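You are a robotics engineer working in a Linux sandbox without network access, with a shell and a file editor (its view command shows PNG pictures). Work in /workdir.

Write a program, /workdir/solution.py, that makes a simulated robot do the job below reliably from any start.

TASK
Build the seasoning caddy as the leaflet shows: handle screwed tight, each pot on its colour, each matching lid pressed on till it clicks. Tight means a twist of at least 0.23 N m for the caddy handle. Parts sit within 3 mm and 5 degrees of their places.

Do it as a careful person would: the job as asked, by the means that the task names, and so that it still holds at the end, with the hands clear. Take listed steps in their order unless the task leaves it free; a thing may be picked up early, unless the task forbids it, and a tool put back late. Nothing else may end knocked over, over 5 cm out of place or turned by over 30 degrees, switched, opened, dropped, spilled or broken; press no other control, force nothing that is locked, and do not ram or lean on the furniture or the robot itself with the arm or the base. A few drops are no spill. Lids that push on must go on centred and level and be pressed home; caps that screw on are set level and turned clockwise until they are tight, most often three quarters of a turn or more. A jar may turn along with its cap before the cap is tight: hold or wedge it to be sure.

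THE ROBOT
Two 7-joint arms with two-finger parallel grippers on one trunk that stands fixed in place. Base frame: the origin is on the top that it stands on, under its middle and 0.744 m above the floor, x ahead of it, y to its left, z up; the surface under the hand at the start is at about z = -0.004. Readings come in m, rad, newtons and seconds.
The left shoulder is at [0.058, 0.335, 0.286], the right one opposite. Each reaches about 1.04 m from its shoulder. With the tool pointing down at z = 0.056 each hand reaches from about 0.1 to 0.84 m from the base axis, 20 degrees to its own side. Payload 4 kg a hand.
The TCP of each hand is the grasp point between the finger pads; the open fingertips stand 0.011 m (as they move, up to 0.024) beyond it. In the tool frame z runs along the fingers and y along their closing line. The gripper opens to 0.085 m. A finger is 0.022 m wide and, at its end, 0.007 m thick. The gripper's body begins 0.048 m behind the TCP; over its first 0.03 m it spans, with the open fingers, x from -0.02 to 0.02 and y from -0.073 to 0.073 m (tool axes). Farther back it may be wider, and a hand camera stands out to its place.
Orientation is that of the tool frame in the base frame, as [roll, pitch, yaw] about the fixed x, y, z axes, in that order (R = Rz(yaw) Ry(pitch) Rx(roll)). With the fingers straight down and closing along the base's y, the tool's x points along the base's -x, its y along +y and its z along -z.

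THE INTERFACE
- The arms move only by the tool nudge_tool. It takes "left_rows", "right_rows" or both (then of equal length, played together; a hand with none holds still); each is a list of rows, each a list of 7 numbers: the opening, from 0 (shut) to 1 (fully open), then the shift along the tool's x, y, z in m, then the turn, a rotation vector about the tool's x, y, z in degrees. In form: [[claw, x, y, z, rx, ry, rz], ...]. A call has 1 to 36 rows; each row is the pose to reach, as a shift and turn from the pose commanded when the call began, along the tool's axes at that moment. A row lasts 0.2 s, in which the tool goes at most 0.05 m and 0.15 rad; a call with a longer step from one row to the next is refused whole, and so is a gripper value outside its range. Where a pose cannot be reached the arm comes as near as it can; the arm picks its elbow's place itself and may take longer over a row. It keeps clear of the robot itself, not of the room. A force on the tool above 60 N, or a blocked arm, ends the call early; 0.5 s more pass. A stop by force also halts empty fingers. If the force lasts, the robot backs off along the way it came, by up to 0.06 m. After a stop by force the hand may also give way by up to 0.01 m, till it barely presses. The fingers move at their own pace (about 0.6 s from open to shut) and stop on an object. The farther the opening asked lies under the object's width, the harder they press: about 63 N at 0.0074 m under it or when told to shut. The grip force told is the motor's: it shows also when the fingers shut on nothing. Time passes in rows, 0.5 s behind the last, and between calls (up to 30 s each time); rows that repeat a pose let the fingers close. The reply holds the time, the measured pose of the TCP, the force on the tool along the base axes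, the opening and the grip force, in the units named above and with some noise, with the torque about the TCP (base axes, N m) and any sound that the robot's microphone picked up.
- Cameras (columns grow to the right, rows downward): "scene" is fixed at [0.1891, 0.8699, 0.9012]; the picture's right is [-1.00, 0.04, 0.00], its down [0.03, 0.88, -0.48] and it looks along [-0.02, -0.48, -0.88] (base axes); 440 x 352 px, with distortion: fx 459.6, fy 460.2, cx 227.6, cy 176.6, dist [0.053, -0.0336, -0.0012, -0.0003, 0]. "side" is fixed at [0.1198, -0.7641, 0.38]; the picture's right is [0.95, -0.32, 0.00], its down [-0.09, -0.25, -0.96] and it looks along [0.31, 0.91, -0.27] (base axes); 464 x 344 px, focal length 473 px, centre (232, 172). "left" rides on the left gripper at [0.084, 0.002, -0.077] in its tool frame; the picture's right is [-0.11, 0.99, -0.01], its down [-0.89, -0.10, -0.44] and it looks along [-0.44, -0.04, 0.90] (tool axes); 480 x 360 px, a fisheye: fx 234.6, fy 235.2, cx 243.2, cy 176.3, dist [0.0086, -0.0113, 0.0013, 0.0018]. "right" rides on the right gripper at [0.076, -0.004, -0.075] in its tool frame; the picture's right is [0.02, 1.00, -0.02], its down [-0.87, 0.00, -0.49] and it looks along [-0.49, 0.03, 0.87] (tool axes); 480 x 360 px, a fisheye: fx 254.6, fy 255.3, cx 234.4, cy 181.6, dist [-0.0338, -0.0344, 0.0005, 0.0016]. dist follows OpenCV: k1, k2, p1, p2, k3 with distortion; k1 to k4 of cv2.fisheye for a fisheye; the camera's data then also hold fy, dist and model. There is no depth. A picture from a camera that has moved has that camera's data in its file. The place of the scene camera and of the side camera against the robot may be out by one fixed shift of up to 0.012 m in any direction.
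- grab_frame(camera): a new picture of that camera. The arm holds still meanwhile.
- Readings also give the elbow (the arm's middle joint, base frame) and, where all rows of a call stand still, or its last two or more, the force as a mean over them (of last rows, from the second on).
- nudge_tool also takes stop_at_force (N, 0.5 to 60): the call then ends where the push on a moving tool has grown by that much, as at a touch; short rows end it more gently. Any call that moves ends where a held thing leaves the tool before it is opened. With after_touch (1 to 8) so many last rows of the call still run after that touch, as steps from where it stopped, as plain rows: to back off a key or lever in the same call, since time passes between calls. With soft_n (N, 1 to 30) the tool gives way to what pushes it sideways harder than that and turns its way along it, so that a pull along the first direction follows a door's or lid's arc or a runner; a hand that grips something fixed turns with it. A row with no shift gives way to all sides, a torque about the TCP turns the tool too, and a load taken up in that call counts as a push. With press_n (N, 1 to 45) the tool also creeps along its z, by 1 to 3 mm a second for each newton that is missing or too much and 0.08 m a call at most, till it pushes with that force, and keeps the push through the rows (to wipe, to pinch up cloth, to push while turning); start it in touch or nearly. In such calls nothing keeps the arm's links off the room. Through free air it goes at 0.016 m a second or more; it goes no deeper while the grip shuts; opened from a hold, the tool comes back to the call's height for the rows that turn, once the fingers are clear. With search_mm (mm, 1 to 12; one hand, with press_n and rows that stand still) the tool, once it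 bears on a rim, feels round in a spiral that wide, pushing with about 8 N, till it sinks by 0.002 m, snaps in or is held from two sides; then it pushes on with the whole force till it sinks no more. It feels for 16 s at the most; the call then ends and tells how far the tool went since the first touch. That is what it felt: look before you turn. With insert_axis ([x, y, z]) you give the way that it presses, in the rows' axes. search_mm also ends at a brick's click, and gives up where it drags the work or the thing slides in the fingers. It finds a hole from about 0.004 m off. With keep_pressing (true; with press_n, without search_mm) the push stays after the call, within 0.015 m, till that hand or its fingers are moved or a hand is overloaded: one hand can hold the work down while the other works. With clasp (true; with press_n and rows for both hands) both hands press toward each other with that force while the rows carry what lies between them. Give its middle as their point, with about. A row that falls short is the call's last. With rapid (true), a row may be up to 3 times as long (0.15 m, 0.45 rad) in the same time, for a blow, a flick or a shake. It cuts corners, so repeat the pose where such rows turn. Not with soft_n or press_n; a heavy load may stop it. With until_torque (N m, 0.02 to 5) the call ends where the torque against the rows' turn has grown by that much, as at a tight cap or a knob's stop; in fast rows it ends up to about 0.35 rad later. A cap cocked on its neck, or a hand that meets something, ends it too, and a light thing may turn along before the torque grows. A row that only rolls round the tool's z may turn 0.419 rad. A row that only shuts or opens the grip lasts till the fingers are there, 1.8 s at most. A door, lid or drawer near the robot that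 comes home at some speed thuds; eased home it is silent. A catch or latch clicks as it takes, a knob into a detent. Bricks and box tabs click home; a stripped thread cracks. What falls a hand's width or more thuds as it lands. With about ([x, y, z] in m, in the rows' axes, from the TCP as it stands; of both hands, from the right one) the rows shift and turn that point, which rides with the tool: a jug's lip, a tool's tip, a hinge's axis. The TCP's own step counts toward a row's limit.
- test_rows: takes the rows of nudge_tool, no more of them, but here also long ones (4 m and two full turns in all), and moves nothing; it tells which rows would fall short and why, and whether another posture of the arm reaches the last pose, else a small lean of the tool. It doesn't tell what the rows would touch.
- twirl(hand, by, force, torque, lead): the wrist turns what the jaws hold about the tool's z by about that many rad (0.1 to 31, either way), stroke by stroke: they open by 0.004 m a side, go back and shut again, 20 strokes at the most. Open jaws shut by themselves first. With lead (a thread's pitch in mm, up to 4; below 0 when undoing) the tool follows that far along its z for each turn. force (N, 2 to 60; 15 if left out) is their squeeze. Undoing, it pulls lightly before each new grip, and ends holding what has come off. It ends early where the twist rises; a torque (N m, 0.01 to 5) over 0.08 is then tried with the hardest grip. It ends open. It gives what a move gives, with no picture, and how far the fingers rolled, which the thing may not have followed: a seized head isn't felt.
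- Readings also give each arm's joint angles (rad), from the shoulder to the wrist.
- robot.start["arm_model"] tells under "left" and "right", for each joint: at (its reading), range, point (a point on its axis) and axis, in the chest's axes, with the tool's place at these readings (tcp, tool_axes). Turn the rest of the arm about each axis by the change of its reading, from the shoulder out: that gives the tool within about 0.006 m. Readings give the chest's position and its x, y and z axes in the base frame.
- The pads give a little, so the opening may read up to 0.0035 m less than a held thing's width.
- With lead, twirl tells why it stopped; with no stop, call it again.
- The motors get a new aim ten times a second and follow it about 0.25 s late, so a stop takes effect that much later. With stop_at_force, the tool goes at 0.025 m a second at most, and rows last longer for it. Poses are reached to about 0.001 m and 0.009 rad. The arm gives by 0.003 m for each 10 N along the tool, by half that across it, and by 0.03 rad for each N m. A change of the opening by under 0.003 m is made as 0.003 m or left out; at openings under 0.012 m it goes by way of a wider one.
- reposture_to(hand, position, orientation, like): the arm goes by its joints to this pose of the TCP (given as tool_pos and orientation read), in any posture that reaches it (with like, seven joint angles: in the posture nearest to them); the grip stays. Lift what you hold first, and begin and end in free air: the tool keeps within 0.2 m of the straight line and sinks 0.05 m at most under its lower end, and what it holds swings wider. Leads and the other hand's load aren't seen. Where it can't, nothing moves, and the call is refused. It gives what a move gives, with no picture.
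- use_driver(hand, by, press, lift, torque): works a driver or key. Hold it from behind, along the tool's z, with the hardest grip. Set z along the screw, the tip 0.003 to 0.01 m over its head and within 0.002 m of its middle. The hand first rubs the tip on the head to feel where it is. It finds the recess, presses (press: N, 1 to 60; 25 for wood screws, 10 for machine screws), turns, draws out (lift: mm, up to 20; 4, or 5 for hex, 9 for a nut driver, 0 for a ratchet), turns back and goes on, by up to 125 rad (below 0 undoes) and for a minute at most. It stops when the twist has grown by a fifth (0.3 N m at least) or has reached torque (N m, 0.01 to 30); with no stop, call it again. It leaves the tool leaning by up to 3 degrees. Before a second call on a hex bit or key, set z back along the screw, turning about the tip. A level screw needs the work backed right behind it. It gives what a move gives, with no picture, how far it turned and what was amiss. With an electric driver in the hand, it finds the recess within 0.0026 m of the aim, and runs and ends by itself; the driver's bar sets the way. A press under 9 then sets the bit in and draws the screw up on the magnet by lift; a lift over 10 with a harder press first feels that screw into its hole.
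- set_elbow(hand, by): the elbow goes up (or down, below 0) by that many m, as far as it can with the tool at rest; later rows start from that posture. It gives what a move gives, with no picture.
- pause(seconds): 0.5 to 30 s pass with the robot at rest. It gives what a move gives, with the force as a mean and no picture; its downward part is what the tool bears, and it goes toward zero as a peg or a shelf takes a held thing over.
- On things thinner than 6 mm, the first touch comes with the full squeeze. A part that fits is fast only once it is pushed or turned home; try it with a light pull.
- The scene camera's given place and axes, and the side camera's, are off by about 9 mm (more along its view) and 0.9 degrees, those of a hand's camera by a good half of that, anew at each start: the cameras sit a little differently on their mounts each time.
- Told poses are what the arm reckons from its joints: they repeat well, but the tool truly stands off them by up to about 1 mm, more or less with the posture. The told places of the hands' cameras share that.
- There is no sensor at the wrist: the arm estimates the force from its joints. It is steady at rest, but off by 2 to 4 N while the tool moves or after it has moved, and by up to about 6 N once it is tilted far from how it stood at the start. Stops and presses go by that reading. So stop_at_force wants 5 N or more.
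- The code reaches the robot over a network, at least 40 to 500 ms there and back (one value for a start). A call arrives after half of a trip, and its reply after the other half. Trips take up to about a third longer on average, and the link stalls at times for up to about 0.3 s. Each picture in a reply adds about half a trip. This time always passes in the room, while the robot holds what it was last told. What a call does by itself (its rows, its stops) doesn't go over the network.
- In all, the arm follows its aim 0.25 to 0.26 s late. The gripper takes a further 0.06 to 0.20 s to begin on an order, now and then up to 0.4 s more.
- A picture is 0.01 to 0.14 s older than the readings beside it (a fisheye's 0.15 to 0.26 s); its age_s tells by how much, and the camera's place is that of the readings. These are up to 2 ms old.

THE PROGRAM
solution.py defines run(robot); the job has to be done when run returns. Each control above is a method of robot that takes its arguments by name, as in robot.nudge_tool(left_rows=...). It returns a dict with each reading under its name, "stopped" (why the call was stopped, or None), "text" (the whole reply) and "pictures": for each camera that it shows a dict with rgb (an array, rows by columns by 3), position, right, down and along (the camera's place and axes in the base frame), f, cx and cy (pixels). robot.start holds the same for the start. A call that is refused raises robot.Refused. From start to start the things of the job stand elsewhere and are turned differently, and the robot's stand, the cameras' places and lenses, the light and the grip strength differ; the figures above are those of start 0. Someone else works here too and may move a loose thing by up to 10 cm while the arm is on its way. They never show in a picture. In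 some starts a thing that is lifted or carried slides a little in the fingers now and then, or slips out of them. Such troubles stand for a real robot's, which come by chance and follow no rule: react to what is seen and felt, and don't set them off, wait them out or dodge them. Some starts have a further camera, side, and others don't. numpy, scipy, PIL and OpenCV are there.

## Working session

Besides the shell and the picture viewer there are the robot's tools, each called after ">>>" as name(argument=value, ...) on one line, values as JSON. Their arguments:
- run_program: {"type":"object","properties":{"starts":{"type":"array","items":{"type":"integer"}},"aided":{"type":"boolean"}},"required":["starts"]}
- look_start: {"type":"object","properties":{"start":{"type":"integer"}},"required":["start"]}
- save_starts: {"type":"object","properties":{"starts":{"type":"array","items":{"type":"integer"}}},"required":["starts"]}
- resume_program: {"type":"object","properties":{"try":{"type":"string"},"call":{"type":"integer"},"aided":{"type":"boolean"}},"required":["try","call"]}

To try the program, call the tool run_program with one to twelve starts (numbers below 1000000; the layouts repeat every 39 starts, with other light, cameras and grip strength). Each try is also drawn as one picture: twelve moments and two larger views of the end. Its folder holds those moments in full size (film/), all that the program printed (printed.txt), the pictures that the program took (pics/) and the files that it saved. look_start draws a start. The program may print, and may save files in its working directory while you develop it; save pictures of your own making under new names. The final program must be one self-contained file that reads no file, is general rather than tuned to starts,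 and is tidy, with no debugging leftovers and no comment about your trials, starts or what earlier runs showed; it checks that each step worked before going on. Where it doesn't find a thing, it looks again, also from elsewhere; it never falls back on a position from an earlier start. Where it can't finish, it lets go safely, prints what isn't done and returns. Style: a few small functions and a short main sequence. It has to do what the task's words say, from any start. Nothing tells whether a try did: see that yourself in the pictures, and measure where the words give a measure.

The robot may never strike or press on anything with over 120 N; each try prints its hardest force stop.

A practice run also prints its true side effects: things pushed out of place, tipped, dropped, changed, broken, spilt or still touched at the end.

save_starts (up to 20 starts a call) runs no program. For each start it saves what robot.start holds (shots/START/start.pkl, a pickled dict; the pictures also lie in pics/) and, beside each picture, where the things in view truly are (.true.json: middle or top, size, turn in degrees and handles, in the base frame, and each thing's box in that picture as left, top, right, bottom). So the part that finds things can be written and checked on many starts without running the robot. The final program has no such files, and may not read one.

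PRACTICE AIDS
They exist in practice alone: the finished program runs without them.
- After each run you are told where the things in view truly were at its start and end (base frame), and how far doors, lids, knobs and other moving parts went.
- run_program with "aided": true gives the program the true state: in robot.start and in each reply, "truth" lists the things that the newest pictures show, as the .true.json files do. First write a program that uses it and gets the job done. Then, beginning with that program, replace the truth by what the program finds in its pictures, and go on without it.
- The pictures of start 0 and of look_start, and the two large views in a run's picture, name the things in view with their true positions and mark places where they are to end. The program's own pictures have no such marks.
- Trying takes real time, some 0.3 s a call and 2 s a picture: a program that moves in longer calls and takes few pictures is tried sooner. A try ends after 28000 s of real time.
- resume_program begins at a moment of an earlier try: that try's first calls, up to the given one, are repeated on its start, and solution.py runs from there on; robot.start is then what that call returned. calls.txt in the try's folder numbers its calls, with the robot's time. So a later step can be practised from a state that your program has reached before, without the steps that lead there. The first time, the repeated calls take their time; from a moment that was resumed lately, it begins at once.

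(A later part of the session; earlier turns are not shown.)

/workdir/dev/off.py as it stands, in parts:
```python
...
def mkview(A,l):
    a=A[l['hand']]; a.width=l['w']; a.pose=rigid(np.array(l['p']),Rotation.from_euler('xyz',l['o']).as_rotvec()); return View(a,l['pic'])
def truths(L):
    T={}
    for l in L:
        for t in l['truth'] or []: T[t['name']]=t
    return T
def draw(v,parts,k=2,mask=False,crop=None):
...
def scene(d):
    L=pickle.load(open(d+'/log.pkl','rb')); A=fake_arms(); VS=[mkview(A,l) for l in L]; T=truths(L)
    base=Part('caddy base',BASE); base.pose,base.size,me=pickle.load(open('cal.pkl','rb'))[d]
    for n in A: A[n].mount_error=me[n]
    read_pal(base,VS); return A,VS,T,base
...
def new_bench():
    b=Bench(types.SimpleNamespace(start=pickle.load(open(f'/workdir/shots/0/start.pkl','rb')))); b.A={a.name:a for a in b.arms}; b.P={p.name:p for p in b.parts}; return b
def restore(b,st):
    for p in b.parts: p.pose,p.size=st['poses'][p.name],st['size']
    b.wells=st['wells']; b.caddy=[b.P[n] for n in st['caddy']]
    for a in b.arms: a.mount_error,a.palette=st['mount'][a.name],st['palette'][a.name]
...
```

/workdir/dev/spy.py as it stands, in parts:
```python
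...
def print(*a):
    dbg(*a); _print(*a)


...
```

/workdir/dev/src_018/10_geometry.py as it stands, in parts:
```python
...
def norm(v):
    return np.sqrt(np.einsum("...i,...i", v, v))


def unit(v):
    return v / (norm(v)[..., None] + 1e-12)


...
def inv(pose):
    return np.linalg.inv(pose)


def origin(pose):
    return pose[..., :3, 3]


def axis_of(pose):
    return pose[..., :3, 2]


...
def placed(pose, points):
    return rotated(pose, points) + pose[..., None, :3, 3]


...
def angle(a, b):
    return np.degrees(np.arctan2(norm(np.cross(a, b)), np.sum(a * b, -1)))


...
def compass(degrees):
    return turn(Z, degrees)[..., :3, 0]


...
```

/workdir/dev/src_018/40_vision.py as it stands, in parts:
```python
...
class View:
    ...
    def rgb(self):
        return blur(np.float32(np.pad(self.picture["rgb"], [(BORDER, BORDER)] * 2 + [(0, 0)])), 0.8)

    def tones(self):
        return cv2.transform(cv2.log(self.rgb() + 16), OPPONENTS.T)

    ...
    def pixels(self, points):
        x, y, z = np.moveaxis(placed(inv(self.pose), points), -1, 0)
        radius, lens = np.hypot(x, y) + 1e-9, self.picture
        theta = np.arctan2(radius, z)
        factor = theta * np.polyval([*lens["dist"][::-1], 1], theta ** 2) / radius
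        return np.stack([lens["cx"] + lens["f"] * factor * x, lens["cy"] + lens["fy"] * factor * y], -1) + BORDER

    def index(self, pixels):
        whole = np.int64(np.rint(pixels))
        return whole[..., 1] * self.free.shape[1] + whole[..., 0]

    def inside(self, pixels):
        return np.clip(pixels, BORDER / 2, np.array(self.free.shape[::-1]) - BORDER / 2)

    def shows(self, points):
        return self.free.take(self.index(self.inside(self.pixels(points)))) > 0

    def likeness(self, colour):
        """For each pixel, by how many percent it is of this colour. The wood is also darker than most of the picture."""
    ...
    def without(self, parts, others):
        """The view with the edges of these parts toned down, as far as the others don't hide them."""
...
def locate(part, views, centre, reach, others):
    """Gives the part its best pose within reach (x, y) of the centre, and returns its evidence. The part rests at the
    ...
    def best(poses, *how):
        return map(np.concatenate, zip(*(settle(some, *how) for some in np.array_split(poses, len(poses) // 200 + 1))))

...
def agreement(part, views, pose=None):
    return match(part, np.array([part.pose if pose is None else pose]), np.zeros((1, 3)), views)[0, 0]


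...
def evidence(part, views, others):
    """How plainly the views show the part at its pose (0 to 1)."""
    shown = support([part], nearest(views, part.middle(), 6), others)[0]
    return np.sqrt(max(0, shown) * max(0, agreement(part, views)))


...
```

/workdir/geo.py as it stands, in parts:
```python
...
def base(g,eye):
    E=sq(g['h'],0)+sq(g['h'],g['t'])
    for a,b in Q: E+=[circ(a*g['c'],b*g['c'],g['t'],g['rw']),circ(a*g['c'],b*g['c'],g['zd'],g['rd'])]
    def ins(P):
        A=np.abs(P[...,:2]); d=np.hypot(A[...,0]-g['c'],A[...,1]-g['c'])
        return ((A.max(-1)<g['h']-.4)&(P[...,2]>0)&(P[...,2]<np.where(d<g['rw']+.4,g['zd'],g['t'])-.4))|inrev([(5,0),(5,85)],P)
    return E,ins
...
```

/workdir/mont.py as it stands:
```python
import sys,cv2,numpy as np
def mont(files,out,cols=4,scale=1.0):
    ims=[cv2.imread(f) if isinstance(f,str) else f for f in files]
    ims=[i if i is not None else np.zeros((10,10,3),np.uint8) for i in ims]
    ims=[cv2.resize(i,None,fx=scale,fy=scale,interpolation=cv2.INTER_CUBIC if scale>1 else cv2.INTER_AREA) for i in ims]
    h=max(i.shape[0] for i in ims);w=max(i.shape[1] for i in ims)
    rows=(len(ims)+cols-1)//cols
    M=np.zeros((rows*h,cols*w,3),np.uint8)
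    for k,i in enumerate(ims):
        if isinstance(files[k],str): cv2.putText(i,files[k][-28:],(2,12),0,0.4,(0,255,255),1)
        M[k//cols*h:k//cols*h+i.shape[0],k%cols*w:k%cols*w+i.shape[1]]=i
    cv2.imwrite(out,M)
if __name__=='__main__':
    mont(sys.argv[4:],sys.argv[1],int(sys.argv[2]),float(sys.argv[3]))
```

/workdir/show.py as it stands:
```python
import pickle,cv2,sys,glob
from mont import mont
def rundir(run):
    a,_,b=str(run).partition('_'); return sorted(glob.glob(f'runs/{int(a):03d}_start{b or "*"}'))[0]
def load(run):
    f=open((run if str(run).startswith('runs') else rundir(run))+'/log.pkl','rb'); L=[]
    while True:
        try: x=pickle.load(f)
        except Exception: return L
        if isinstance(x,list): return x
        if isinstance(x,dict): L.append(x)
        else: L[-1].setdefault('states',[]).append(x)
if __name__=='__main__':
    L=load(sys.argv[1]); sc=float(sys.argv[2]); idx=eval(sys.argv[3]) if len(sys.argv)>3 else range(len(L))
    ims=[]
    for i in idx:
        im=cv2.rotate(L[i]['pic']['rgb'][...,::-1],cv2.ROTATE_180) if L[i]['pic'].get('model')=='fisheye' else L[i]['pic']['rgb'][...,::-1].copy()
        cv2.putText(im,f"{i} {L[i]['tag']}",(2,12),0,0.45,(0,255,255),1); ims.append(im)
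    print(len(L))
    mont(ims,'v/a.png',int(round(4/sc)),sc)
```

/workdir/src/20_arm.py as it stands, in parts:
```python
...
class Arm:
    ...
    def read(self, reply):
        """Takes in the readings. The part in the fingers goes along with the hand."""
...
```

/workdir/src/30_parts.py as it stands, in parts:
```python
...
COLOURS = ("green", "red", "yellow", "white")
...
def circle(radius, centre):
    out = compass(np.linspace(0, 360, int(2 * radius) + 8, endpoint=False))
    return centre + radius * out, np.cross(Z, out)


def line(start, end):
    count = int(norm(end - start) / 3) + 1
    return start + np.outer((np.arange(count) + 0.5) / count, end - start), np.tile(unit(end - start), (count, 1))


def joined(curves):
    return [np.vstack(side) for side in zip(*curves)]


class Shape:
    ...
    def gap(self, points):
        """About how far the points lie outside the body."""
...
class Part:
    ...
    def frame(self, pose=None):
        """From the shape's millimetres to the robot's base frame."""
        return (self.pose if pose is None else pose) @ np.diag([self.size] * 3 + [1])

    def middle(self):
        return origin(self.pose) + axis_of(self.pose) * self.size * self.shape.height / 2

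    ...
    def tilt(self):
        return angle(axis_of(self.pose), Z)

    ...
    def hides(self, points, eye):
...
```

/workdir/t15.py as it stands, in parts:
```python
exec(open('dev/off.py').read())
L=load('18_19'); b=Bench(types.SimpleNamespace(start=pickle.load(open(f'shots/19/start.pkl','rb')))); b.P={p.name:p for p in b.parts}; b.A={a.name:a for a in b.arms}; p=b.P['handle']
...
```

```bash
cd /workdir && grep -n -E 'stops so far|DROP|^The ' runs/019_start70/dbg.txt | sed -E 's/ T\[[^]]*\]//; s/ w0.*hardest at/ H/; s/\(the readings.*//' | cut -c1-230 | awk '/DROP white pot/{f=1} f' | grep -E 'stopped|DROP|The ' | head -24
```

```text
1282:DROP white pot [0.328 0.147 0.26 ]
1287:The white pot: it slipped out of the fingers.
1358:The white pot: it is not where it was.
1521:The white pot: it is not where it was.
1698:The white pot: it is not where it was.
1863:The white pot: it is not where it was.
2016:   #1758 repos l 0 t4166 p[0.2646, 0.955, 0.2551] q[-1.09, 0.88, -0.01, 0.72, 0.36, 1.51, 0.46] F[-1.0, 3.0, -1.6] w0.0852 g0.2  ['the left wrist leant on something, up to 32 N', 'stops so far: 1', 'stopped (left hand): the a
2017:   #1759 nudge l 5 t4167 p[0.2599, 0.9561, 0.2556] q[-1.09, 0.87, 0.0, 0.74, 0.38, 1.49, 0.46] F[-1.4, 3.7, -1.6] w0.0852 g0.1  ['the left wrist leant on something, up to 16 N', 'stops so far: 2', 'stopped in row 2 (left hand
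2018:The white pot: the left arm stopped short.
2019:   #1760 repos l 0 t4168 p[0.2582, 0.9507, 0.2552] q[-1.09, 0.86, 0.0, 0.78, 0.38, 1.48, 0.47] F[-2.0, 4.7, -1.1] w0.0852 g0.1  ['the left wrist leant on something, up to 36 N', 'stops so far: 3', 'stopped (left hand): the ar
2022:   #1763 repos l 0 t4173 p[0.2948, 0.8829, 0.2661] q[-1.0, 0.74, 0.01, 0.96, 0.31, 1.46, 0.66] F[-1.3, 2.5, -2.5] H 118 N', 'stopped (left hand): the force on the tool passed its limit at 118 N 
2023:   #1764 repos l 0 t4176 p[0.2851, 0.8191, 0.2734] q[-1.0, 0.76, 0.04, 0.88, 0.2, 1.72, 0.56] F[-1.5, 0.8, -0.5] H 118 N', 'stopped (left hand): the force on the tool passed its limit at 87 N 
2169:The white pot: the right hand cannot look there.
2170:The white pot: the right hand cannot look there.
2171:The white pot: the right hand cannot look there.
```

```bash
cd /workdir && python3 - <<'E'
import cv2
from mont import mont
ims=[cv2.imread(f'runs/019_start68/film/06_1200s.png'),cv2.imread('runs/019_start70/film/'+sorted(__import__("os").listdir('runs/019_start70/film'))[0])]
from show import load
L=load('19_68')
for i in (96,97,98,99): ims.append(cv2.rotate(L[i]['pic']['rgb'][...,::-1],cv2.ROTATE_180))
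ims=[cv2.resize(i,(480,360)) for i in ims]
mont(ims,'v/a.png',3,1)
E
```

```text
(no output)
```

View /workdir/v/a.png

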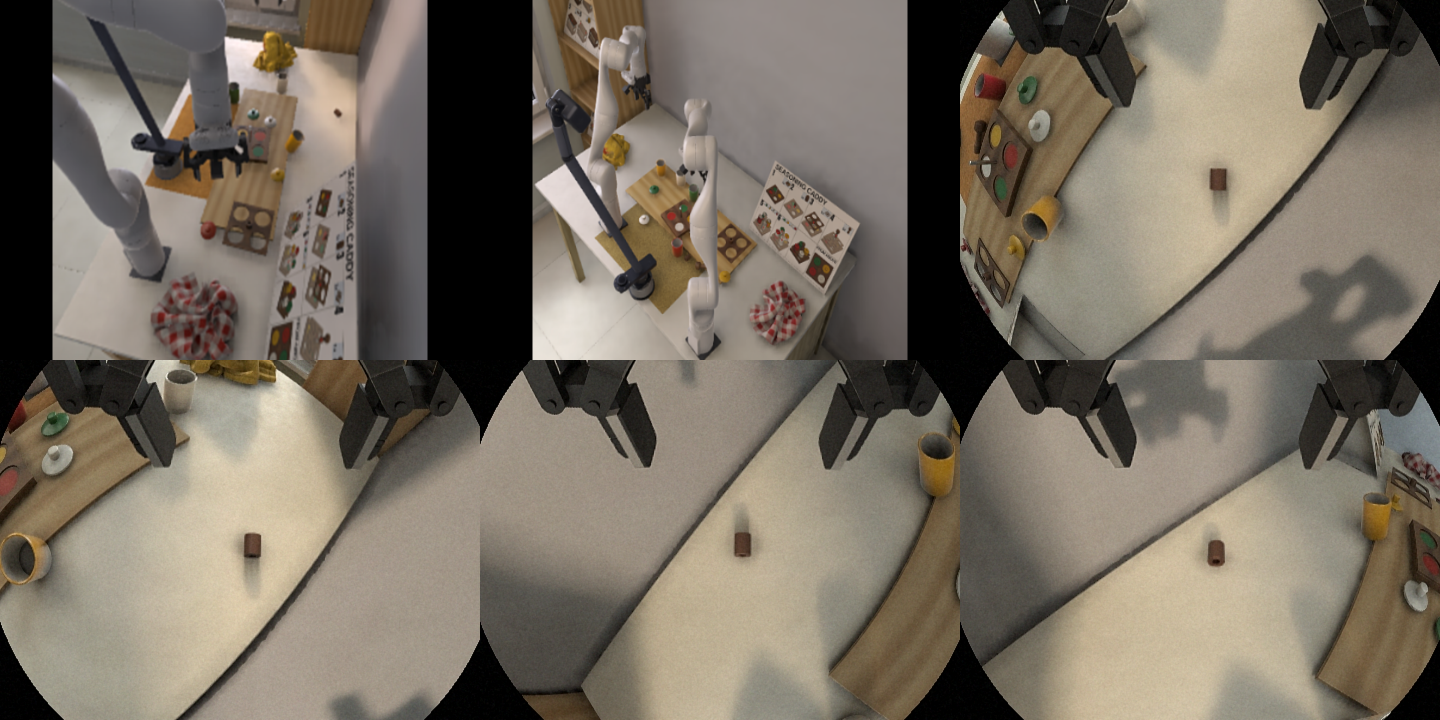

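```bash
cd /workdir && cat > t16.py <<'E'
exec(open('dev/off.py').read())
ims=[]
for run in sys.argv[1:]:
    f=open(rundir(run)+'/log.pkl','rb'); L=[]
    while len(L)<26:
        x=pickle.load(f)
        if isinstance(x,dict): L.append(x)
        else: st=x[2]
    b=new_bench(); restore(b,st); o=origin(b.base.pose)
    xs,ys=np.meshgrid(np.arange(0.9,-0.3,-0.003),np.arange(0.95,-0.95,-0.003)+o[1],indexing='ij')
    P=np.dstack([xs,ys,0*xs+o[2]-0.011]).reshape(-1,3); best=np.zeros(len(P)); out=np.zeros((len(P),3),np.uint8)
    for l in L[:25]:
        v=mkview(b.A,l); w=v.shows(P)/norm(P-origin(v.pose))*(angle(P-origin(v.pose),axis_of(v.pose))<58); m=w>best; best[m]=w[m]
        out[m]=v.rgb().reshape(-1,3)[v.index(v.inside(v.pixels(P[m])))][:,::-1]
    im=out.reshape(xs.shape+(3,)).copy()
    for x in np.arange(-0.2,0.9,0.1): r=int((0.9-x)/0.003); cv2.line(im,(0,r),(8,r),(0,0,255)); cv2.line(im,(250,r),(258,r),(0,0,255)); cv2.putText(im,f'{x:.1f}',(260,r+4),0,0.35,(0,0,255))
    for y in np.arange(-0.9,0.91,0.1): c=int((0.95-y)/0.003); cv2.line(im,(c,0),(c,8),(0,0,255)); cv2.putText(im,f'{y:.1f}',(c-10,20),0,0.3,(0,0,255))
    cv2.putText(im,f'{run} base {o[:2]}',(5,390),0,0.5,(0,255,255)); ims.append(im)
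mont(ims,'v/a.png',3,1)
E
python3 t16.py 19_68 19_70 19_53 19_55 19_50 19_62; python3 - <<'E'
import json,glob,numpy as np
R=[]
for s in range(39):
    T={}
    for f in glob.glob(f'/workdir/shots/{s}/pics/*.true.json'):
        d=json.load(open(f)); d=d if isinstance(d,list) else d.get('things',d)
        for t in d: T[t['name']]=t
    b=np.array(T['caddy base']['centre']) if 'caddy base' in T else None
    if b is None: continue
    P=np.array([t['centre'] for n,t in T.items() if any(k in n for k in('pot','spacer','plate','handle'))])
    R.append([*b[:2],*(P.min(0)-b)[:2],*(P.max(0)-b)[:2],P[:,0].min(),P[:,0].max()])
R=np.array(R); print(R.min(0).round(3),R.max(0).round(3))
E
```

```text
[ 0.24  -0.339 -0.201 -0.392  0.093  0.234  0.065  0.393] [ 0.362  0.329 -0.101 -0.226  0.207  0.397  0.219  0.547]
```

View /workdir/v/a.png

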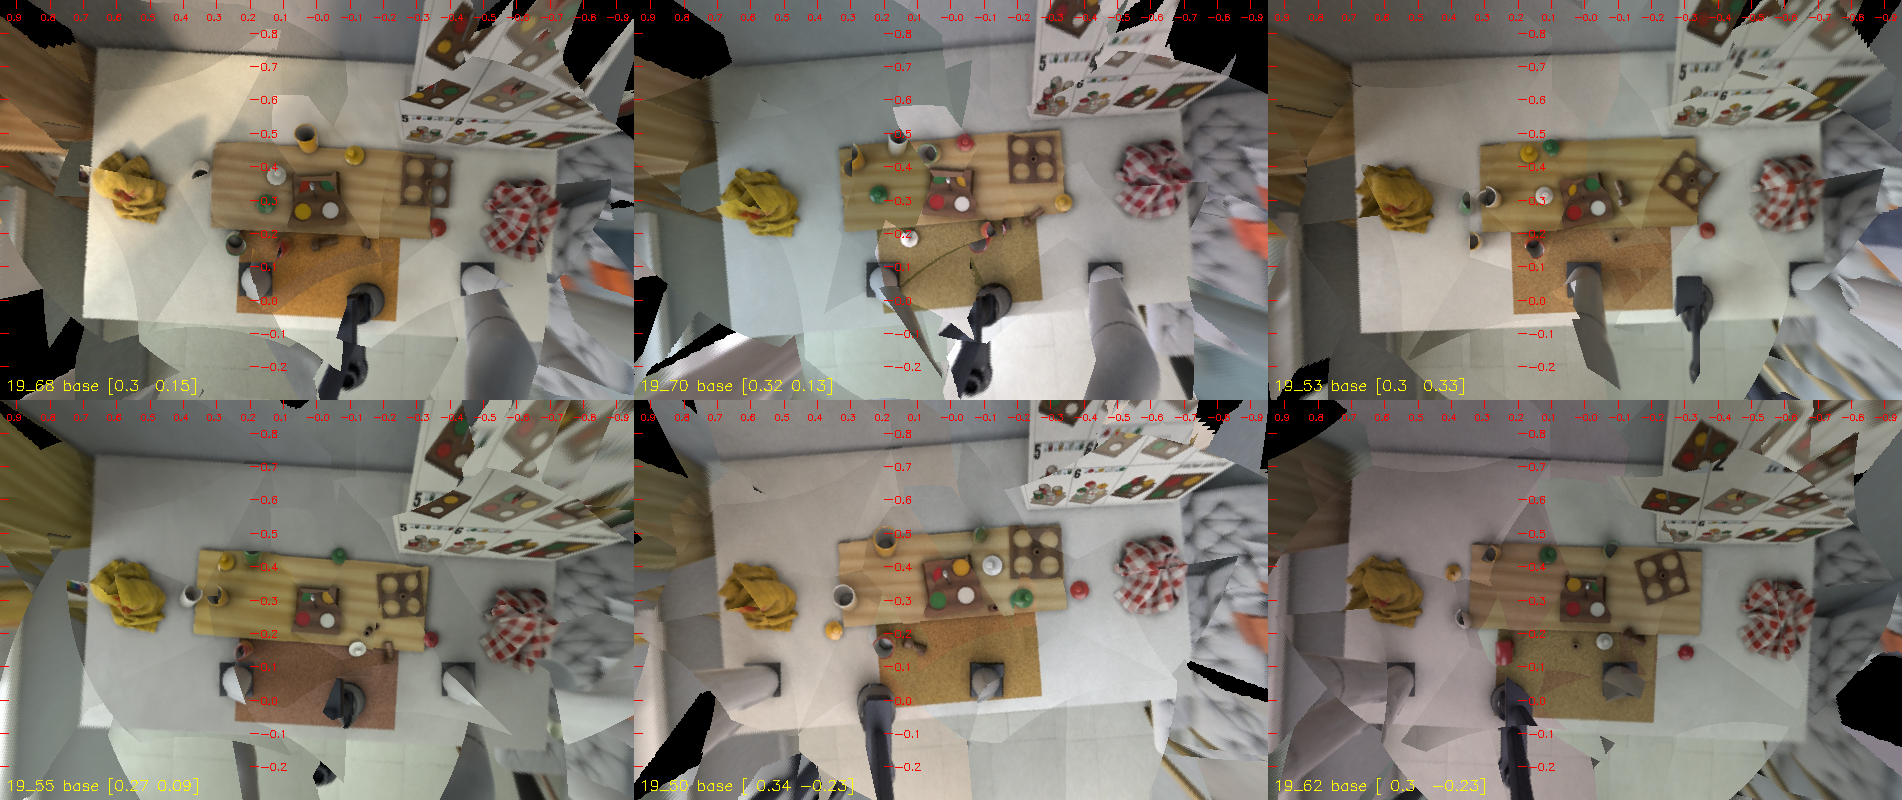

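```bash
cd /workdir && grep -v '^   #' runs/019_start49/dbg.txt | grep -E 'spacer|survey plate' | cut -c1-130 | head -34; echo; grep -v '^   #' runs/019_start50/dbg.txt | grep -E 'green pot|LOWER' | cut -c1-150 | awk '/DROP green pot/{f=1} f' | head -32
```

```text
* survey plate pic24 [0.3575 0.0396 0.0192] tilt0.0 ERR[ 0.5 -0.4  0.2] tt0 dyaw-0.3 0.98
* survey spacer pic24 [0.2423 0.0518 0.0199] tilt0.0 ERR[ 0.3 -0.2 -0.1] tt0 0.79
* refind spacer pic26 [0.2422 0.0518 0.02  ] tilt0.0 ERR[ 0.2 -0.2  0. ] tt0 0.84
PLAN spacer left 0.5 0.0 0.0 17 True
* approach spacer pic27 [0.2422 0.0519 0.0202] tilt0.0 ERR[ 0.2 -0.1  0.2] tt0 0.97
DROP spacer [0.264 0.108 0.26 ]
The spacer: it slipped out of the fingers.
* refind spacer pic29 [0.2648 0.1006 0.2366] tilt0.0 ERR[-44.2   9.6 216.6] tt104 0.13
* SOUGHT spacer pic29 [0.1793 0.0646 0.0105] tilt63.8 ERR[-129.7  -26.4   -9.5] tt104 0.56
PLAN spacer left 12.0 39.0 25.0 17 True
* refind spacer pic31 [0.1798 0.0647 0.0107] tilt65.2 ERR[-129.2  -26.3   -9.3] tt104 0.16
* SOUGHT spacer pic31 [0.1752 0.0591 0.0053] tilt86.4 ERR[-133.8  -31.9  -14.7] tt104 0.33
PLAN spacer left 17.8 34.0 60.0 17 False
* refind spacer pic33 [0.1749 0.059  0.005 ] tilt94.1 ERR[-134.1  -32.   -15. ] tt104 0.06
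* SOUGHT spacer pic33 [0.1765 0.0785 0.0087] tilt81.0 ERR[-132.5  -12.5  -11.3] tt104 0.3
PLAN spacer right 23.1 54.0 45.0 17 True
* refind spacer pic35 [0.1752 0.0794 0.005 ] tilt106.3 ERR[-133.8  -11.6  -15. ] tt104 0.16
PLAN spacer right 27.6 56.0 50.0 17 True
The spacer: it is not where it was.
* survey plate pic59 [0.3576 0.0398 0.0195] tilt0.0 ERR[ 0.6 -0.2  0.5] tt0 dyaw-0.4 0.94
* survey spacer pic59 [0.1768 0.0659 0.0098] tilt85.9 ERR[-132.2  -25.1  -10.2] tt104 0.38
* refind spacer pic61 [0.177  0.0651 0.0092] tilt98.2 ERR[-132.   -25.9  -10.8] tt104 0.31
* SOUGHT spacer pic61 [0.1736 0.0811 0.0001] tilt69.2 ERR[-135.4   -9.9  -19.9] tt104 0.57
PLAN spacer left 120.9 27.0 45.0 17 True
* refind spacer pic63 [0.1742 0.0813 0.0029] tilt66.7 ERR[-134.8   -9.7  -17.1] tt104 0.47
PLAN spacer left 118.8 29.0 40.0 17 True
* refind spacer pic65 [0.1746 0.0794 0.0041] tilt67.6 ERR[-134.4  -11.6  -15.9] tt104 0.11
* SOUGHT spacer pic65 [0.1757 0.0777 0.0114] tilt87.6 ERR[-133.3  -13.3   -8.6] tt104 0.23
PLAN spacer right 18.2 38.0 50.0 17 True
* refind spacer pic67 [0.1757 0.0778 0.0115] tilt86.6 ERR[-133.3  -13.2   -8.5] tt104 0.099
* SOUGHT spacer pic67 [0.1787 0.0551 0.0076] tilt86.4 ERR[-130.3  -35.9  -12.4] tt104 0.33
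PLAN spacer left 15.2 34.0 60.0 17 False
The spacer: it is not where it was.
* survey plate pic91 [0.3575 0.0396 0.0191] tilt0.0 ERR[ 0.5 -0.4  0.1] tt0 dyaw-0.3 0.92

DROP green pot [ 0.294 -0.19   0.26 ]
The green pot: it slipped out of the fingers.
* refind green pot pic85 [ 0.2954 -0.1883  0.2269] tilt0.0 ERR[ -4.6  -7.3 151.9] tt54 0
* SOUGHT green pot pic85 [ 0.3009 -0.1784  0.0773] tilt52.8 ERR[0.9 2.6 2.3] tt54 0.64
PLAN green pot left 3.8 43.0 10.0 50 True
* refind green pot pic87 [ 0.3009 -0.1785  0.0768] tilt52.9 ERR[0.9 2.5 1.8] tt54 0.62
PLAN green pot left 3.8 43.0 10.0 50 True
* approach green pot pic88 [ 0.3007 -0.1785  0.0769] tilt52.7 ERR[0.7 2.5 1.9] tt54 0.88
* in hand green pot pic89 [ 0.2927 -0.1885  0.2258] tilt4.9 ERR[0.7 1.5 1.8] tt5 0.73 foot moved [0.2 0.6 1.5] [ 0.  -0.1 -0. ]
* in hand green pot pic90 [ 0.2938 -0.1888  0.1054] tilt0.1 ERR[-0.2  1.2  2.4] tt1 0.89 foot moved [ 1.2  0.2 -1.1] [-0.2  0.2  0. ]
LOWER [-0.1 -0.4  2.2]
* SEAT green pot pic92 [ 0.2959 -0.1899  0.0545] tilt0.6 ERR[-0.1  2.1  1.5] tt0 0.88 [ 1.4 -0.3  1.3]
LOWER [-0.3 -0.6  2.8]
LOWER [0.5 0.2 0.9]
LOWER [ 0.5 -0.6 40.4]
LOWER [-2.1 -3.2  3.1]
LOWER [4.6 5.2 2.8]
LOWER [-0.5 -0.1 -6.1]
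```

```bash
cd /workdir; python3 - <<'E'
from show import load
L=load('19_50'); last={}
for i,l in enumerate(L):
    for t in l['truth'] or []:
        if t['name'] in('green seasoning pot','green pot lid') and i>90:
            c=t['centre']
            if t['name'] not in last or max(abs(a-b) for a,b in zip(c,last[t['name']]))>0.004: print(i,t['name'],c,t['tilt']); last[t['name']]=c
E
grep -v '^   #' runs/019_start50/dbg.txt | awk '/green lid pic1[0-9][0-9]/{f=1} f' | grep -E 'green|LOWER' | cut -c1-150 | head -40
```

```text
91 green seasoning pot [0.296, -0.192, 0.053] 0
91 green pot lid [0.306, -0.431, 0.02] 0
130 green seasoning pot [0.303, -0.185, 0.053] 0
135 green pot lid [0.306, -0.189, 0.082] 176
240 green seasoning pot [0.363, 0.061, 0.256] 92
240 green pot lid [0.378, 0.036, 0.249] 93
241 green seasoning pot [0.406, -0.536, 0.031] 90
241 green pot lid [0.46, -0.476, 0.02] 0
268 green pot lid [0.302, -0.182, 0.232] 0
269 green pot lid [0.303, -0.183, 0.119] 3
270 green pot lid [0.303, -0.185, 0.035] 0
* refind green lid pic133 [ 0.3039 -0.4316  0.0212] tilt0.0 ERR[-2.1 -0.6  1.2] tt0 0.68
PLAN green lid right 0.4 0.0 0.0 25 True
* approach green lid pic134 [ 0.3039 -0.4316  0.0214] tilt0.0 ERR[-2.1 -0.6  1.4] tt0 0.51
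DROP green lid [ 0.302 -0.183  0.26 ]
The green lid: it slipped out of the fingers.
* refind green lid pic136 [ 0.3045 -0.1827  0.2319] tilt0.0 ERR[ -1.5   6.3 149.9] tt176 0.023
* SOUGHT green lid pic136 [ 0.3097 -0.1859  0.0798] tilt170.9 ERR[ 3.7  3.1 -2.2] tt176 0.53
PLAN green lid right 29.2 65.0 57.0 7.4 False
* refind green lid pic138 [ 0.3077 -0.1872  0.0821] tilt163.7 ERR[1.7 1.8 0.1] tt176 0.28
* SOUGHT green lid pic138 [ 0.3083 -0.1904  0.0806] tilt166.6 ERR[ 2.3 -1.4 -1.4] tt176 0.43
PLAN green lid left 48.5 7.0 30.0 7.4 False
* refind green lid pic140 [ 0.3064 -0.1883  0.0833] tilt172.7 ERR[0.4 0.7 1.3] tt176 0.21
* SOUGHT green lid pic140 [ 0.306  -0.1882  0.083 ] tilt173.5 ERR[0.  0.8 1. ] tt176 0.31
PLAN green lid right 28.5 67.0 62.0 7.4 False
* refind green lid pic142 [ 0.3059 -0.188   0.0827] tilt174.2 ERR[-0.1  1.   0.7] tt176 0.3
PLAN green lid right 28.2 66.0 62.0 7.4 False
The green lid: it is not where it was.
* survey green lid pic166 [ 0.3059 -0.187   0.0829] tilt176.3 ERR[-0.1  2.   0.9] tt176 0.39
* refind green lid pic168 [ 0.3059 -0.187   0.0829] tilt176.6 ERR[-0.1  2.   0.9] tt176 0.3
* SOUGHT green lid pic168 [ 0.3086 -0.1922  0.08  ] tilt172.5 ERR[ 2.6 -3.2 -2. ] tt176 0.49
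PLAN green lid right 25.3 63.0 52.0 7.4 False
* refind green lid pic170 [ 0.3078 -0.1898  0.0823] tilt167.1 ERR[ 1.8 -0.8  0.3] tt176 0.31
PLAN green lid right 23.7 63.0 47.0 7.4 False
* approach green lid pic171 [ 0.3079 -0.1897  0.0827] tilt167.6 ERR[ 1.9 -0.7  0.7] tt176 0.16
The green lid: it has been moved.
* survey green lid pic195 [ 0.306  -0.1871  0.0836] tilt175.1 ERR[0.  1.9 1.6] tt176 0.44
* refind green lid pic197 [ 0.306  -0.1869  0.0832] tilt174.5 ERR[0.  2.1 1.2] tt176 0.29
* SOUGHT green lid pic197 [ 0.3094 -0.1906  0.0802] tilt172.0 ERR[ 3.4 -1.6 -1.8] tt176 0.54
PLAN green lid right 28.5 53.0 62.0 7.4 False
* refind green lid pic199 [ 0.3079 -0.1894  0.0824] tilt167.1 ERR[ 1.9 -0.4  0.4] tt176 0.29
PLAN green lid right 27.0 53.0 57.0 7.4 False
* refind green lid pic201 [ 0.3083 -0.1898  0.0834] tilt171.2 ERR[ 2.3 -0.8  1.4] tt176 0.17
* SOUGHT green lid pic201 [ 0.3046 -0.1872  0.0827] tilt161.8 ERR[-1.4  1.8  0.7] tt176 0.35
PLAN green lid right 33.4 70.0 62.0 7.4 False
* refind green lid pic203 [ 0.3044 -0.1866  0.0824] tilt161.5 ERR[-1.6  2.4  0.4] tt176 0.27
PLAN green lid right 37.5 62.0 62.0 7.4 False
The green lid: it is not where it was.
* survey green lid pic227 [ 0.3063 -0.1875  0.0824] tilt173.4 ERR[0.3 1.5 0.4] tt176 0.38
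* refind green lid pic229 [ 0.3062 -0.1873  0.0821] tilt173.6 ERR[0.2 1.7 0.1] tt176 0.32
* SOUGHT green lid pic229 [ 0.3095 -0.1911  0.0801] tilt172.3 ERR[ 3.5 -2.1 -1.9] tt176 0.58
```

```bash
cd /workdir && python3 show.py 19_49 1.3 "[28,29,31]"
```

```text
260
```

View /workdir/v/a.png

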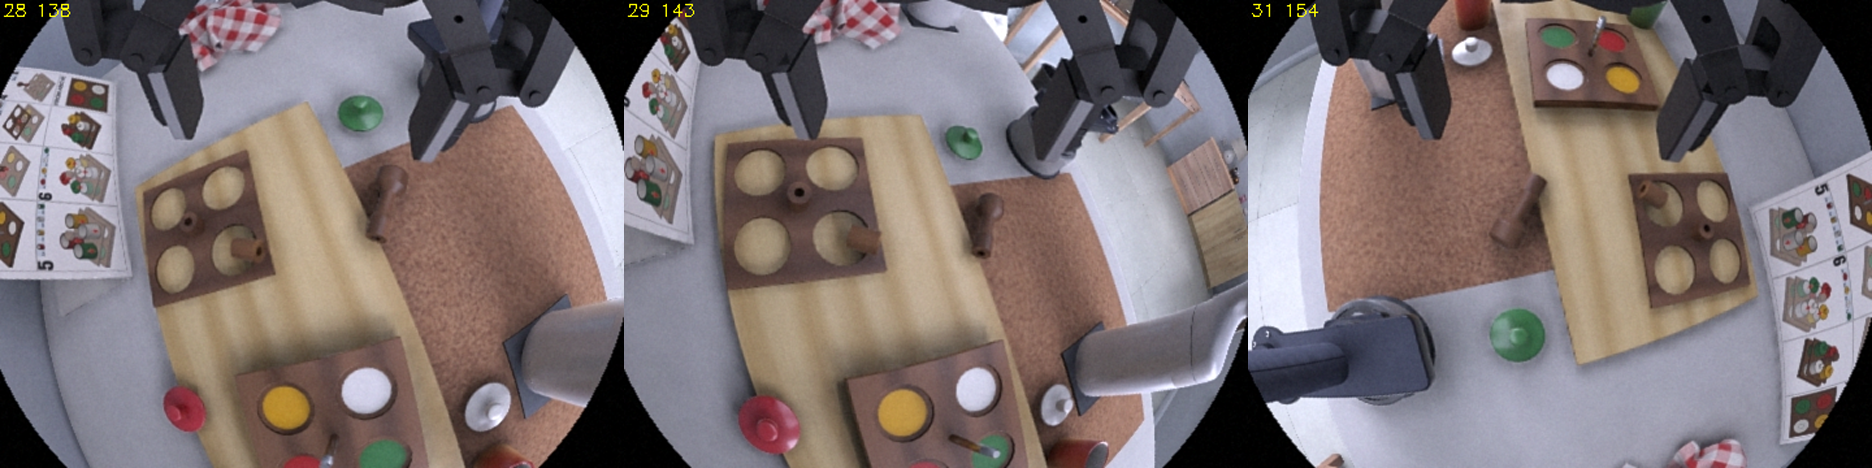

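```bash
cd /workdir && cat > t17.py <<'E'
exec(open('dev/off.py').read())
L=load('19_49'); b=new_bench(); p=b.P['spacer']; p.carried=True
for n,idx in((29,[28,29]),(59,range(36,60))):
    restore(b,L[n]['states'][-1][2]); VS=[mkview(b.A,L[i]) for i in idx]
    others=[o for o in b.parts if o is not p]; U=[v.without(others,others) for v in VS]
    print('handle',b.P['handle'].middle()*1e3, b.P['handle'].tilt(),truths(L[:30])['caddy handle']['centre'])
    for c,r,o in(((0.309,0.091),0.01,[]),((0.309,0.091),0.01,others),((0.177,0.065),0.01,others),((0.25,0.1),0.125,others)):
        s=locate(p,U,np.array([*c,origin(b.base.pose)[2]]),(r,r),o)
        print(c,r,len(o),p.middle()*1e3,p.tilt().round(),round(s,2),round(agreement(p,U),2),round(evidence(p,VS,others),2),[round(float(x.shape.gap(placed(inv(x.frame()),p.middle()))[0])) for x in b.parts[2:4]])
E
python3 t17.py; ls t*.py; head -30 t7.py
```

```text
handle [169.52 103.94  15.16] 94.91807931018126 [0.169, 0.103, 0.014]
(0.309, 0.091) 0.01 0 [309.24  90.37  19.01] 98.0 0.39 0.34 0.53 [8, 101]
(0.309, 0.091) 0.01 11 [309.38  90.21  18.77] 85.0 0.42 0.4 0.54 [8, 101]
(0.177, 0.065) 0.01 11 [179.62  65.47  12.18] 64.0 0.56 0.55 0.56 [105, 17]
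(0.25, 0.1) 0.125 11 [179.47  65.19  11.57] 63.0 0.57 0.56 0.56 [105, 17]
handle [169.46 103.95  14.93] 95.0367506901893 [0.169, 0.103, 0.014]
(0.309, 0.091) 0.01 0 [317.47  84.72  16.37] 94.0 0.17 0.17 0.14 [18, 111]
(0.309, 0.091) 0.01 11 [315.19  83.2    8.12] 90.0 0.25 0.23 0.23 [10, 111]
(0.177, 0.065) 0.01 11 [176.64  64.44   8.17] 86.0 0.25 0.24 0.25 [108, 16]
(0.25, 0.1) 0.125 11 [177.31  87.18  10.36] 86.0 0.36 0.31 0.38 [110, 10]
t1.py
t10.py
t11.py
t12.py
t13.py
t14.py
t15.py
t16.py
t17.py
t2.py
t3.py
t4.py
t5.py
t6.py
t7.py
t8.py
t9.py
tr.py
exec(open('dev/off.py').read())
import json
def pics_scene(d,s):
    b=new_bench(); VS=[]
    st=pickle.load(open(f'shots/{s}/start.pkl','rb')); b=Bench(types.SimpleNamespace(start=st)); b.A={a.name:a for a in b.arms}; b.P={p.name:p for p in b.parts}
    for f in sorted(glob.glob(d+'/pics/*.png')):
        n=f.split('_')[-1][:-4]
        if n not in b.A or '/000_' in f: continue
        pic=json.load(open(f[:-3]+'json')); pic['rgb']=cv2.imread(f)[...,::-1].copy(); a=b.A[n]; a.pose=camera_pose(pic)@inv(a.mount); VS.append(View(a,pic))
    return b,VS[:25]
if __name__=='__main__':
  from tr import truth
  for s in eval(sys.argv[1]):
    b,VS=pics_scene(f'runs/016_start{s}',s); T=truth(s); o=[]
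    def note(p,what,sc):
        t=T[true_name(p)]; e=(p.middle()-t['centre'])*1e3
        o.append(f'{sc:.2f}'[1:] if norm(e)<5 and min(abs(p.tilt()-t['tilt']),abs(180-p.tilt()-t['tilt']) if p.shape is SPACER else 99)<8 else f'BAD({p.name} {sc:.2f} {e.round()} {p.tilt():.0f}/{t["tilt"]})')
    print(s,len(VS),b.spot_base(VS[0],np.array([.32,origin(VS[0].pose)[1],.012])), b.calibrate(VS[1:]))
    b.find_loose(VS[1:]); print(*o)
    for p in b.parts[1:]:
        for k in range(3):
            pl=best_plan(b,p)
            if pl.cost>7: print('  ',p.name,f"{pl.arm.name[0]}{angle(axis_of(p.pose@pl.grasp),-Z):.0f}/{angle(axis_of(pl.goal),-Z):.0f}:{pl.cost:.0f}",pl.grip,pl.final)
            p.pose=pl.goal@inv(pl.grasp)
            if pl.final: break
  import resource; print(resource.getrusage(0).ru_maxrss/1e3)
```

```bash
cd /workdir && cat > t18.py <<'E'
exec(open('dev/off.py').read())
L=load(sys.argv[1]); b=new_bench(); ims=[]
for n in eval(sys.argv[2]):
    k=next(i for i in range(n,len(L)) if 'states' in L[i]); restore(b,L[k]['states'][-1][2]); v=mkview(b.A,L[n])
    ims.append(draw(v,b.parts,2))
mont(ims,'v/a.png',2,0.9)
E
python3 t18.py 19_49 "[29,31]"; grep 'survey handle' runs/019_start49/dbg.txt | cut -c1-120
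```

```text
* survey handle pic24 [0.1695 0.1039 0.0152] tilt94.9 ERR[0.5 0.9 1.2] tt95 0.5
* survey handle pic59 [0.1695 0.104  0.0149] tilt95.0 ERR[0.5 1.  0.9] tt95 0.5
* survey handle pic91 [0.1694 0.1039 0.0149] tilt94.9 ERR[0.4 0.9 0.9] tt95 0.56
* survey handle pic123 [0.1692 0.1036 0.0145] tilt95.2 ERR[0.2 0.6 0.5] tt95 0.5
* survey handle pic155 [0.1694 0.1038 0.0148] tilt94.8 ERR[0.4 0.8 0.8] tt95 0.54
* survey handle pic187 [0.1698 0.1038 0.0115] tilt83.2 ERR[ 0.8  0.8 -2.5] tt95 0.45
* survey handle pic219 [0.1695 0.104  0.0151] tilt94.4 ERR[0.5 1.  1.1] tt95 0.5
* survey handle pic251 [0.1693 0.1037 0.0146] tilt95.1 ERR[0.3 0.7 0.6] tt95 0.51
```

View /workdir/v/a.png

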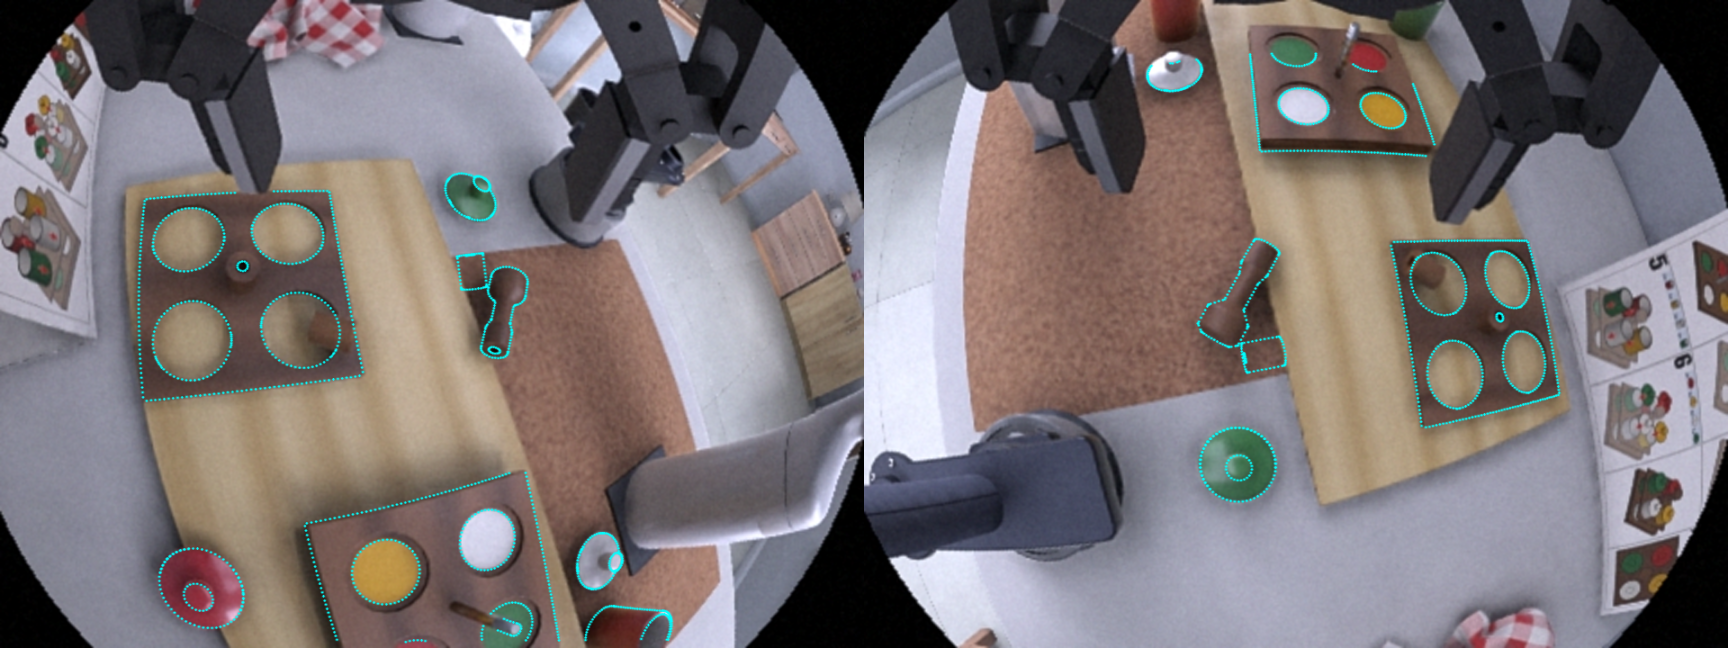

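```bash
cd /workdir && cat > t19.py <<'E'
exec(open('dev/off.py').read())
# collect pot views with program pose close to truth
out=[]
for d in sorted(glob.glob('runs/01[789]_start*')):
    if not os.path.exists(d+'/log.pkl'): continue
    L=load(d); T={}
    for i,l in enumerate(L):
        for t in l['truth'] or []: T[t['name']]=t
        for what,name,st in l.get('states',[]):
            if name.endswith(' pot') and what in('refind','SEAT'):
                t=T.get(name.replace(' pot',' seasoning pot')); P=st['poses'][name]
                if t and norm(origin(P)+axis_of(P)*31*st['size']-t['centre'])<0.005: out.append((d[5:],i,what,name,t['tilt'],st,[{k:v for k,v in x.items() if k not in('states','truth')} for x in L[i-1:i+1]]))
pickle.dump(out,open('pots.pkl','wb')); print(len(out))
E
python3 t19.py; cat > t20.py <<'E'
exec(open('dev/off.py').read())
D=pickle.load(open('pots.pkl','rb')); b=new_bench(); R=[]; ims=[]
for d,i,what,name,tt,st,ls in D:
    restore(b,st); p=b.P[name]
    for l in ls:
        v=mkview(b.A,l); tones=v.tones().reshape(-1,3)
        for h,s in((62,1),(0,-1)):
            disc=placed(p.frame(),joined(circle(r,h*Z) for r in(7,14,20))[0]); c=unit(origin(v.pose)-disc.mean(0))@axis_of(p.pose)*s
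            if c<0.15: continue
            ok=v.shows(disc)
            for o in b.parts:
                if o is not p: ok&=~o.hides(disc,origin(v.pose))
            if ok.mean()<0.5: continue
            x=tones[v.index(v.inside(v.pixels(disc[ok])))]
            spread=np.subtract(*np.percentile(x[:,0],[85,15])); like=np.median(v.likeness(p.colour).take(v.index(v.inside(v.pixels(disc[ok])))))
            R.append((tt,name,c,spread,like))
            if tt>45:
                im=draw(v,[],2,crop=(disc.mean(0),70)); cv2.putText(im,f'{c:.2f} {spread:.2f} {like:.0f}',(2,12),0,0.42,(255,255,0)); ims.append(im)
for col in COLOURS:
    x=np.array([r[2:] for r in R if r[0]<30 and r[1].startswith(col)]); print(col,len(x),np.percentile(x,[0,5,50,100],axis=0).T)
print(len(ims)); mont(ims,'v/a.png',13,1)
E
python3 t20.py
```

```text
202
green 94 [[ 0.45  0.69  0.84  1.  ]
 [ 0.22  0.32  0.53  1.08]
 [ 6.    7.   14.   24.  ]]
red 76 [[ 0.53  0.66  0.85  0.99]
 [ 0.32  0.37  0.55  1.2 ]
 [ 3.5   4.    7.   12.  ]]
yellow 82 [[ 0.53  0.67  0.86  0.99]
 [ 0.27  0.36  0.58  1.08]
 [ 3.    4.    8.   17.  ]]
white 88 [[ 0.57  0.65  0.85  1.  ]
 [ 0.39  0.45  0.64  1.03]
 [69.   86.53 97.   99.  ]]
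49
```

View /workdir/v/a.png

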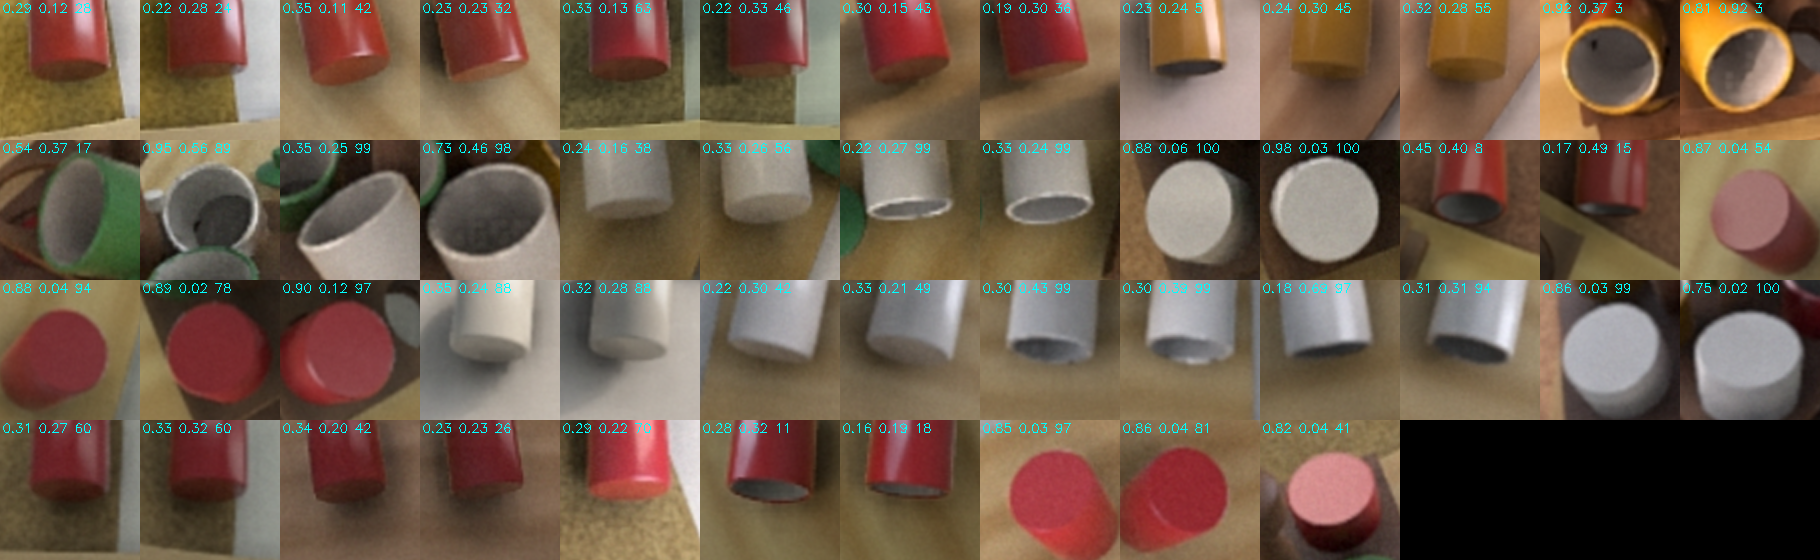

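```bash
cd /workdir && cat > t20.py <<'E'
exec(open('dev/off.py').read())
D=pickle.load(open('pots.pkl','rb')); b=new_bench(); R=[]; ims=[]
for d,i,what,name,tt,st,ls in D:
    restore(b,st); p=b.P[name]
    for l in ls:
        v=mkview(b.A,l); tones=v.tones()
        for h,s in((62,1),(0,-1)):
            out=compass(np.arange(0,360,15)); rad=np.arange(6,25.1,1)
            disc=placed(p.frame(),out[:,None]*rad[:,None]+h*Z); mid=disc.mean((0,1)); c=unit(origin(v.pose)-mid)@axis_of(p.pose)*s
            if c<0.15 or v.shows(disc).mean()<0.7: continue
            x=cv2.remap(tones,np.float32(v.pixels(disc)),None,cv2.INTER_LINEAR)
            inner=np.median(x[:,:9],(0,1))
            rim=np.percentile(x[:,14:19,0].max(1)-inner[0],30)
            dist=np.percentile(norm(x[:,14:19]-x[:,9:10]).max(1),30)
            grey=norm(inner[1:]-v.arm.palette['white'])
            R.append((tt,name,c,rim,dist,grey))
            if tt>45:
                im=draw(v,[],2,crop=(mid,70)); cv2.putText(im,f'{rim:.2f} {dist:.2f} {grey:.2f}',(2,12),0,0.45,(255,255,0)); ims.append(im)
for col in COLOURS:
    x=np.array([r[3:] for r in R if r[0]<30 and r[1].startswith(col)]); print(col,len(x),np.percentile(x,[0,5,50,100],axis=0).T.round(2).tolist())
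print(len(ims)); mont(ims,'v/a.png',13,1)
E
python3 t20.py
```

```text
green 96 [[-0.16, 0.05, 0.27, 0.62], [0.11, 0.2, 0.34, 0.66], [0.0, 0.01, 0.03, 0.31]]
red 78 [[-0.19, 0.1, 0.27, 0.62], [0.15, 0.25, 0.47, 0.77], [0.0, 0.01, 0.03, 0.26]]
yellow 82 [[0.15, 0.26, 0.5, 0.99], [0.26, 0.32, 0.54, 0.84], [0.0, 0.01, 0.03, 0.1]]
white 88 [[0.21, 0.56, 0.77, 1.06], [0.21, 0.34, 0.58, 0.89], [0.0, 0.01, 0.03, 0.12]]
51
```

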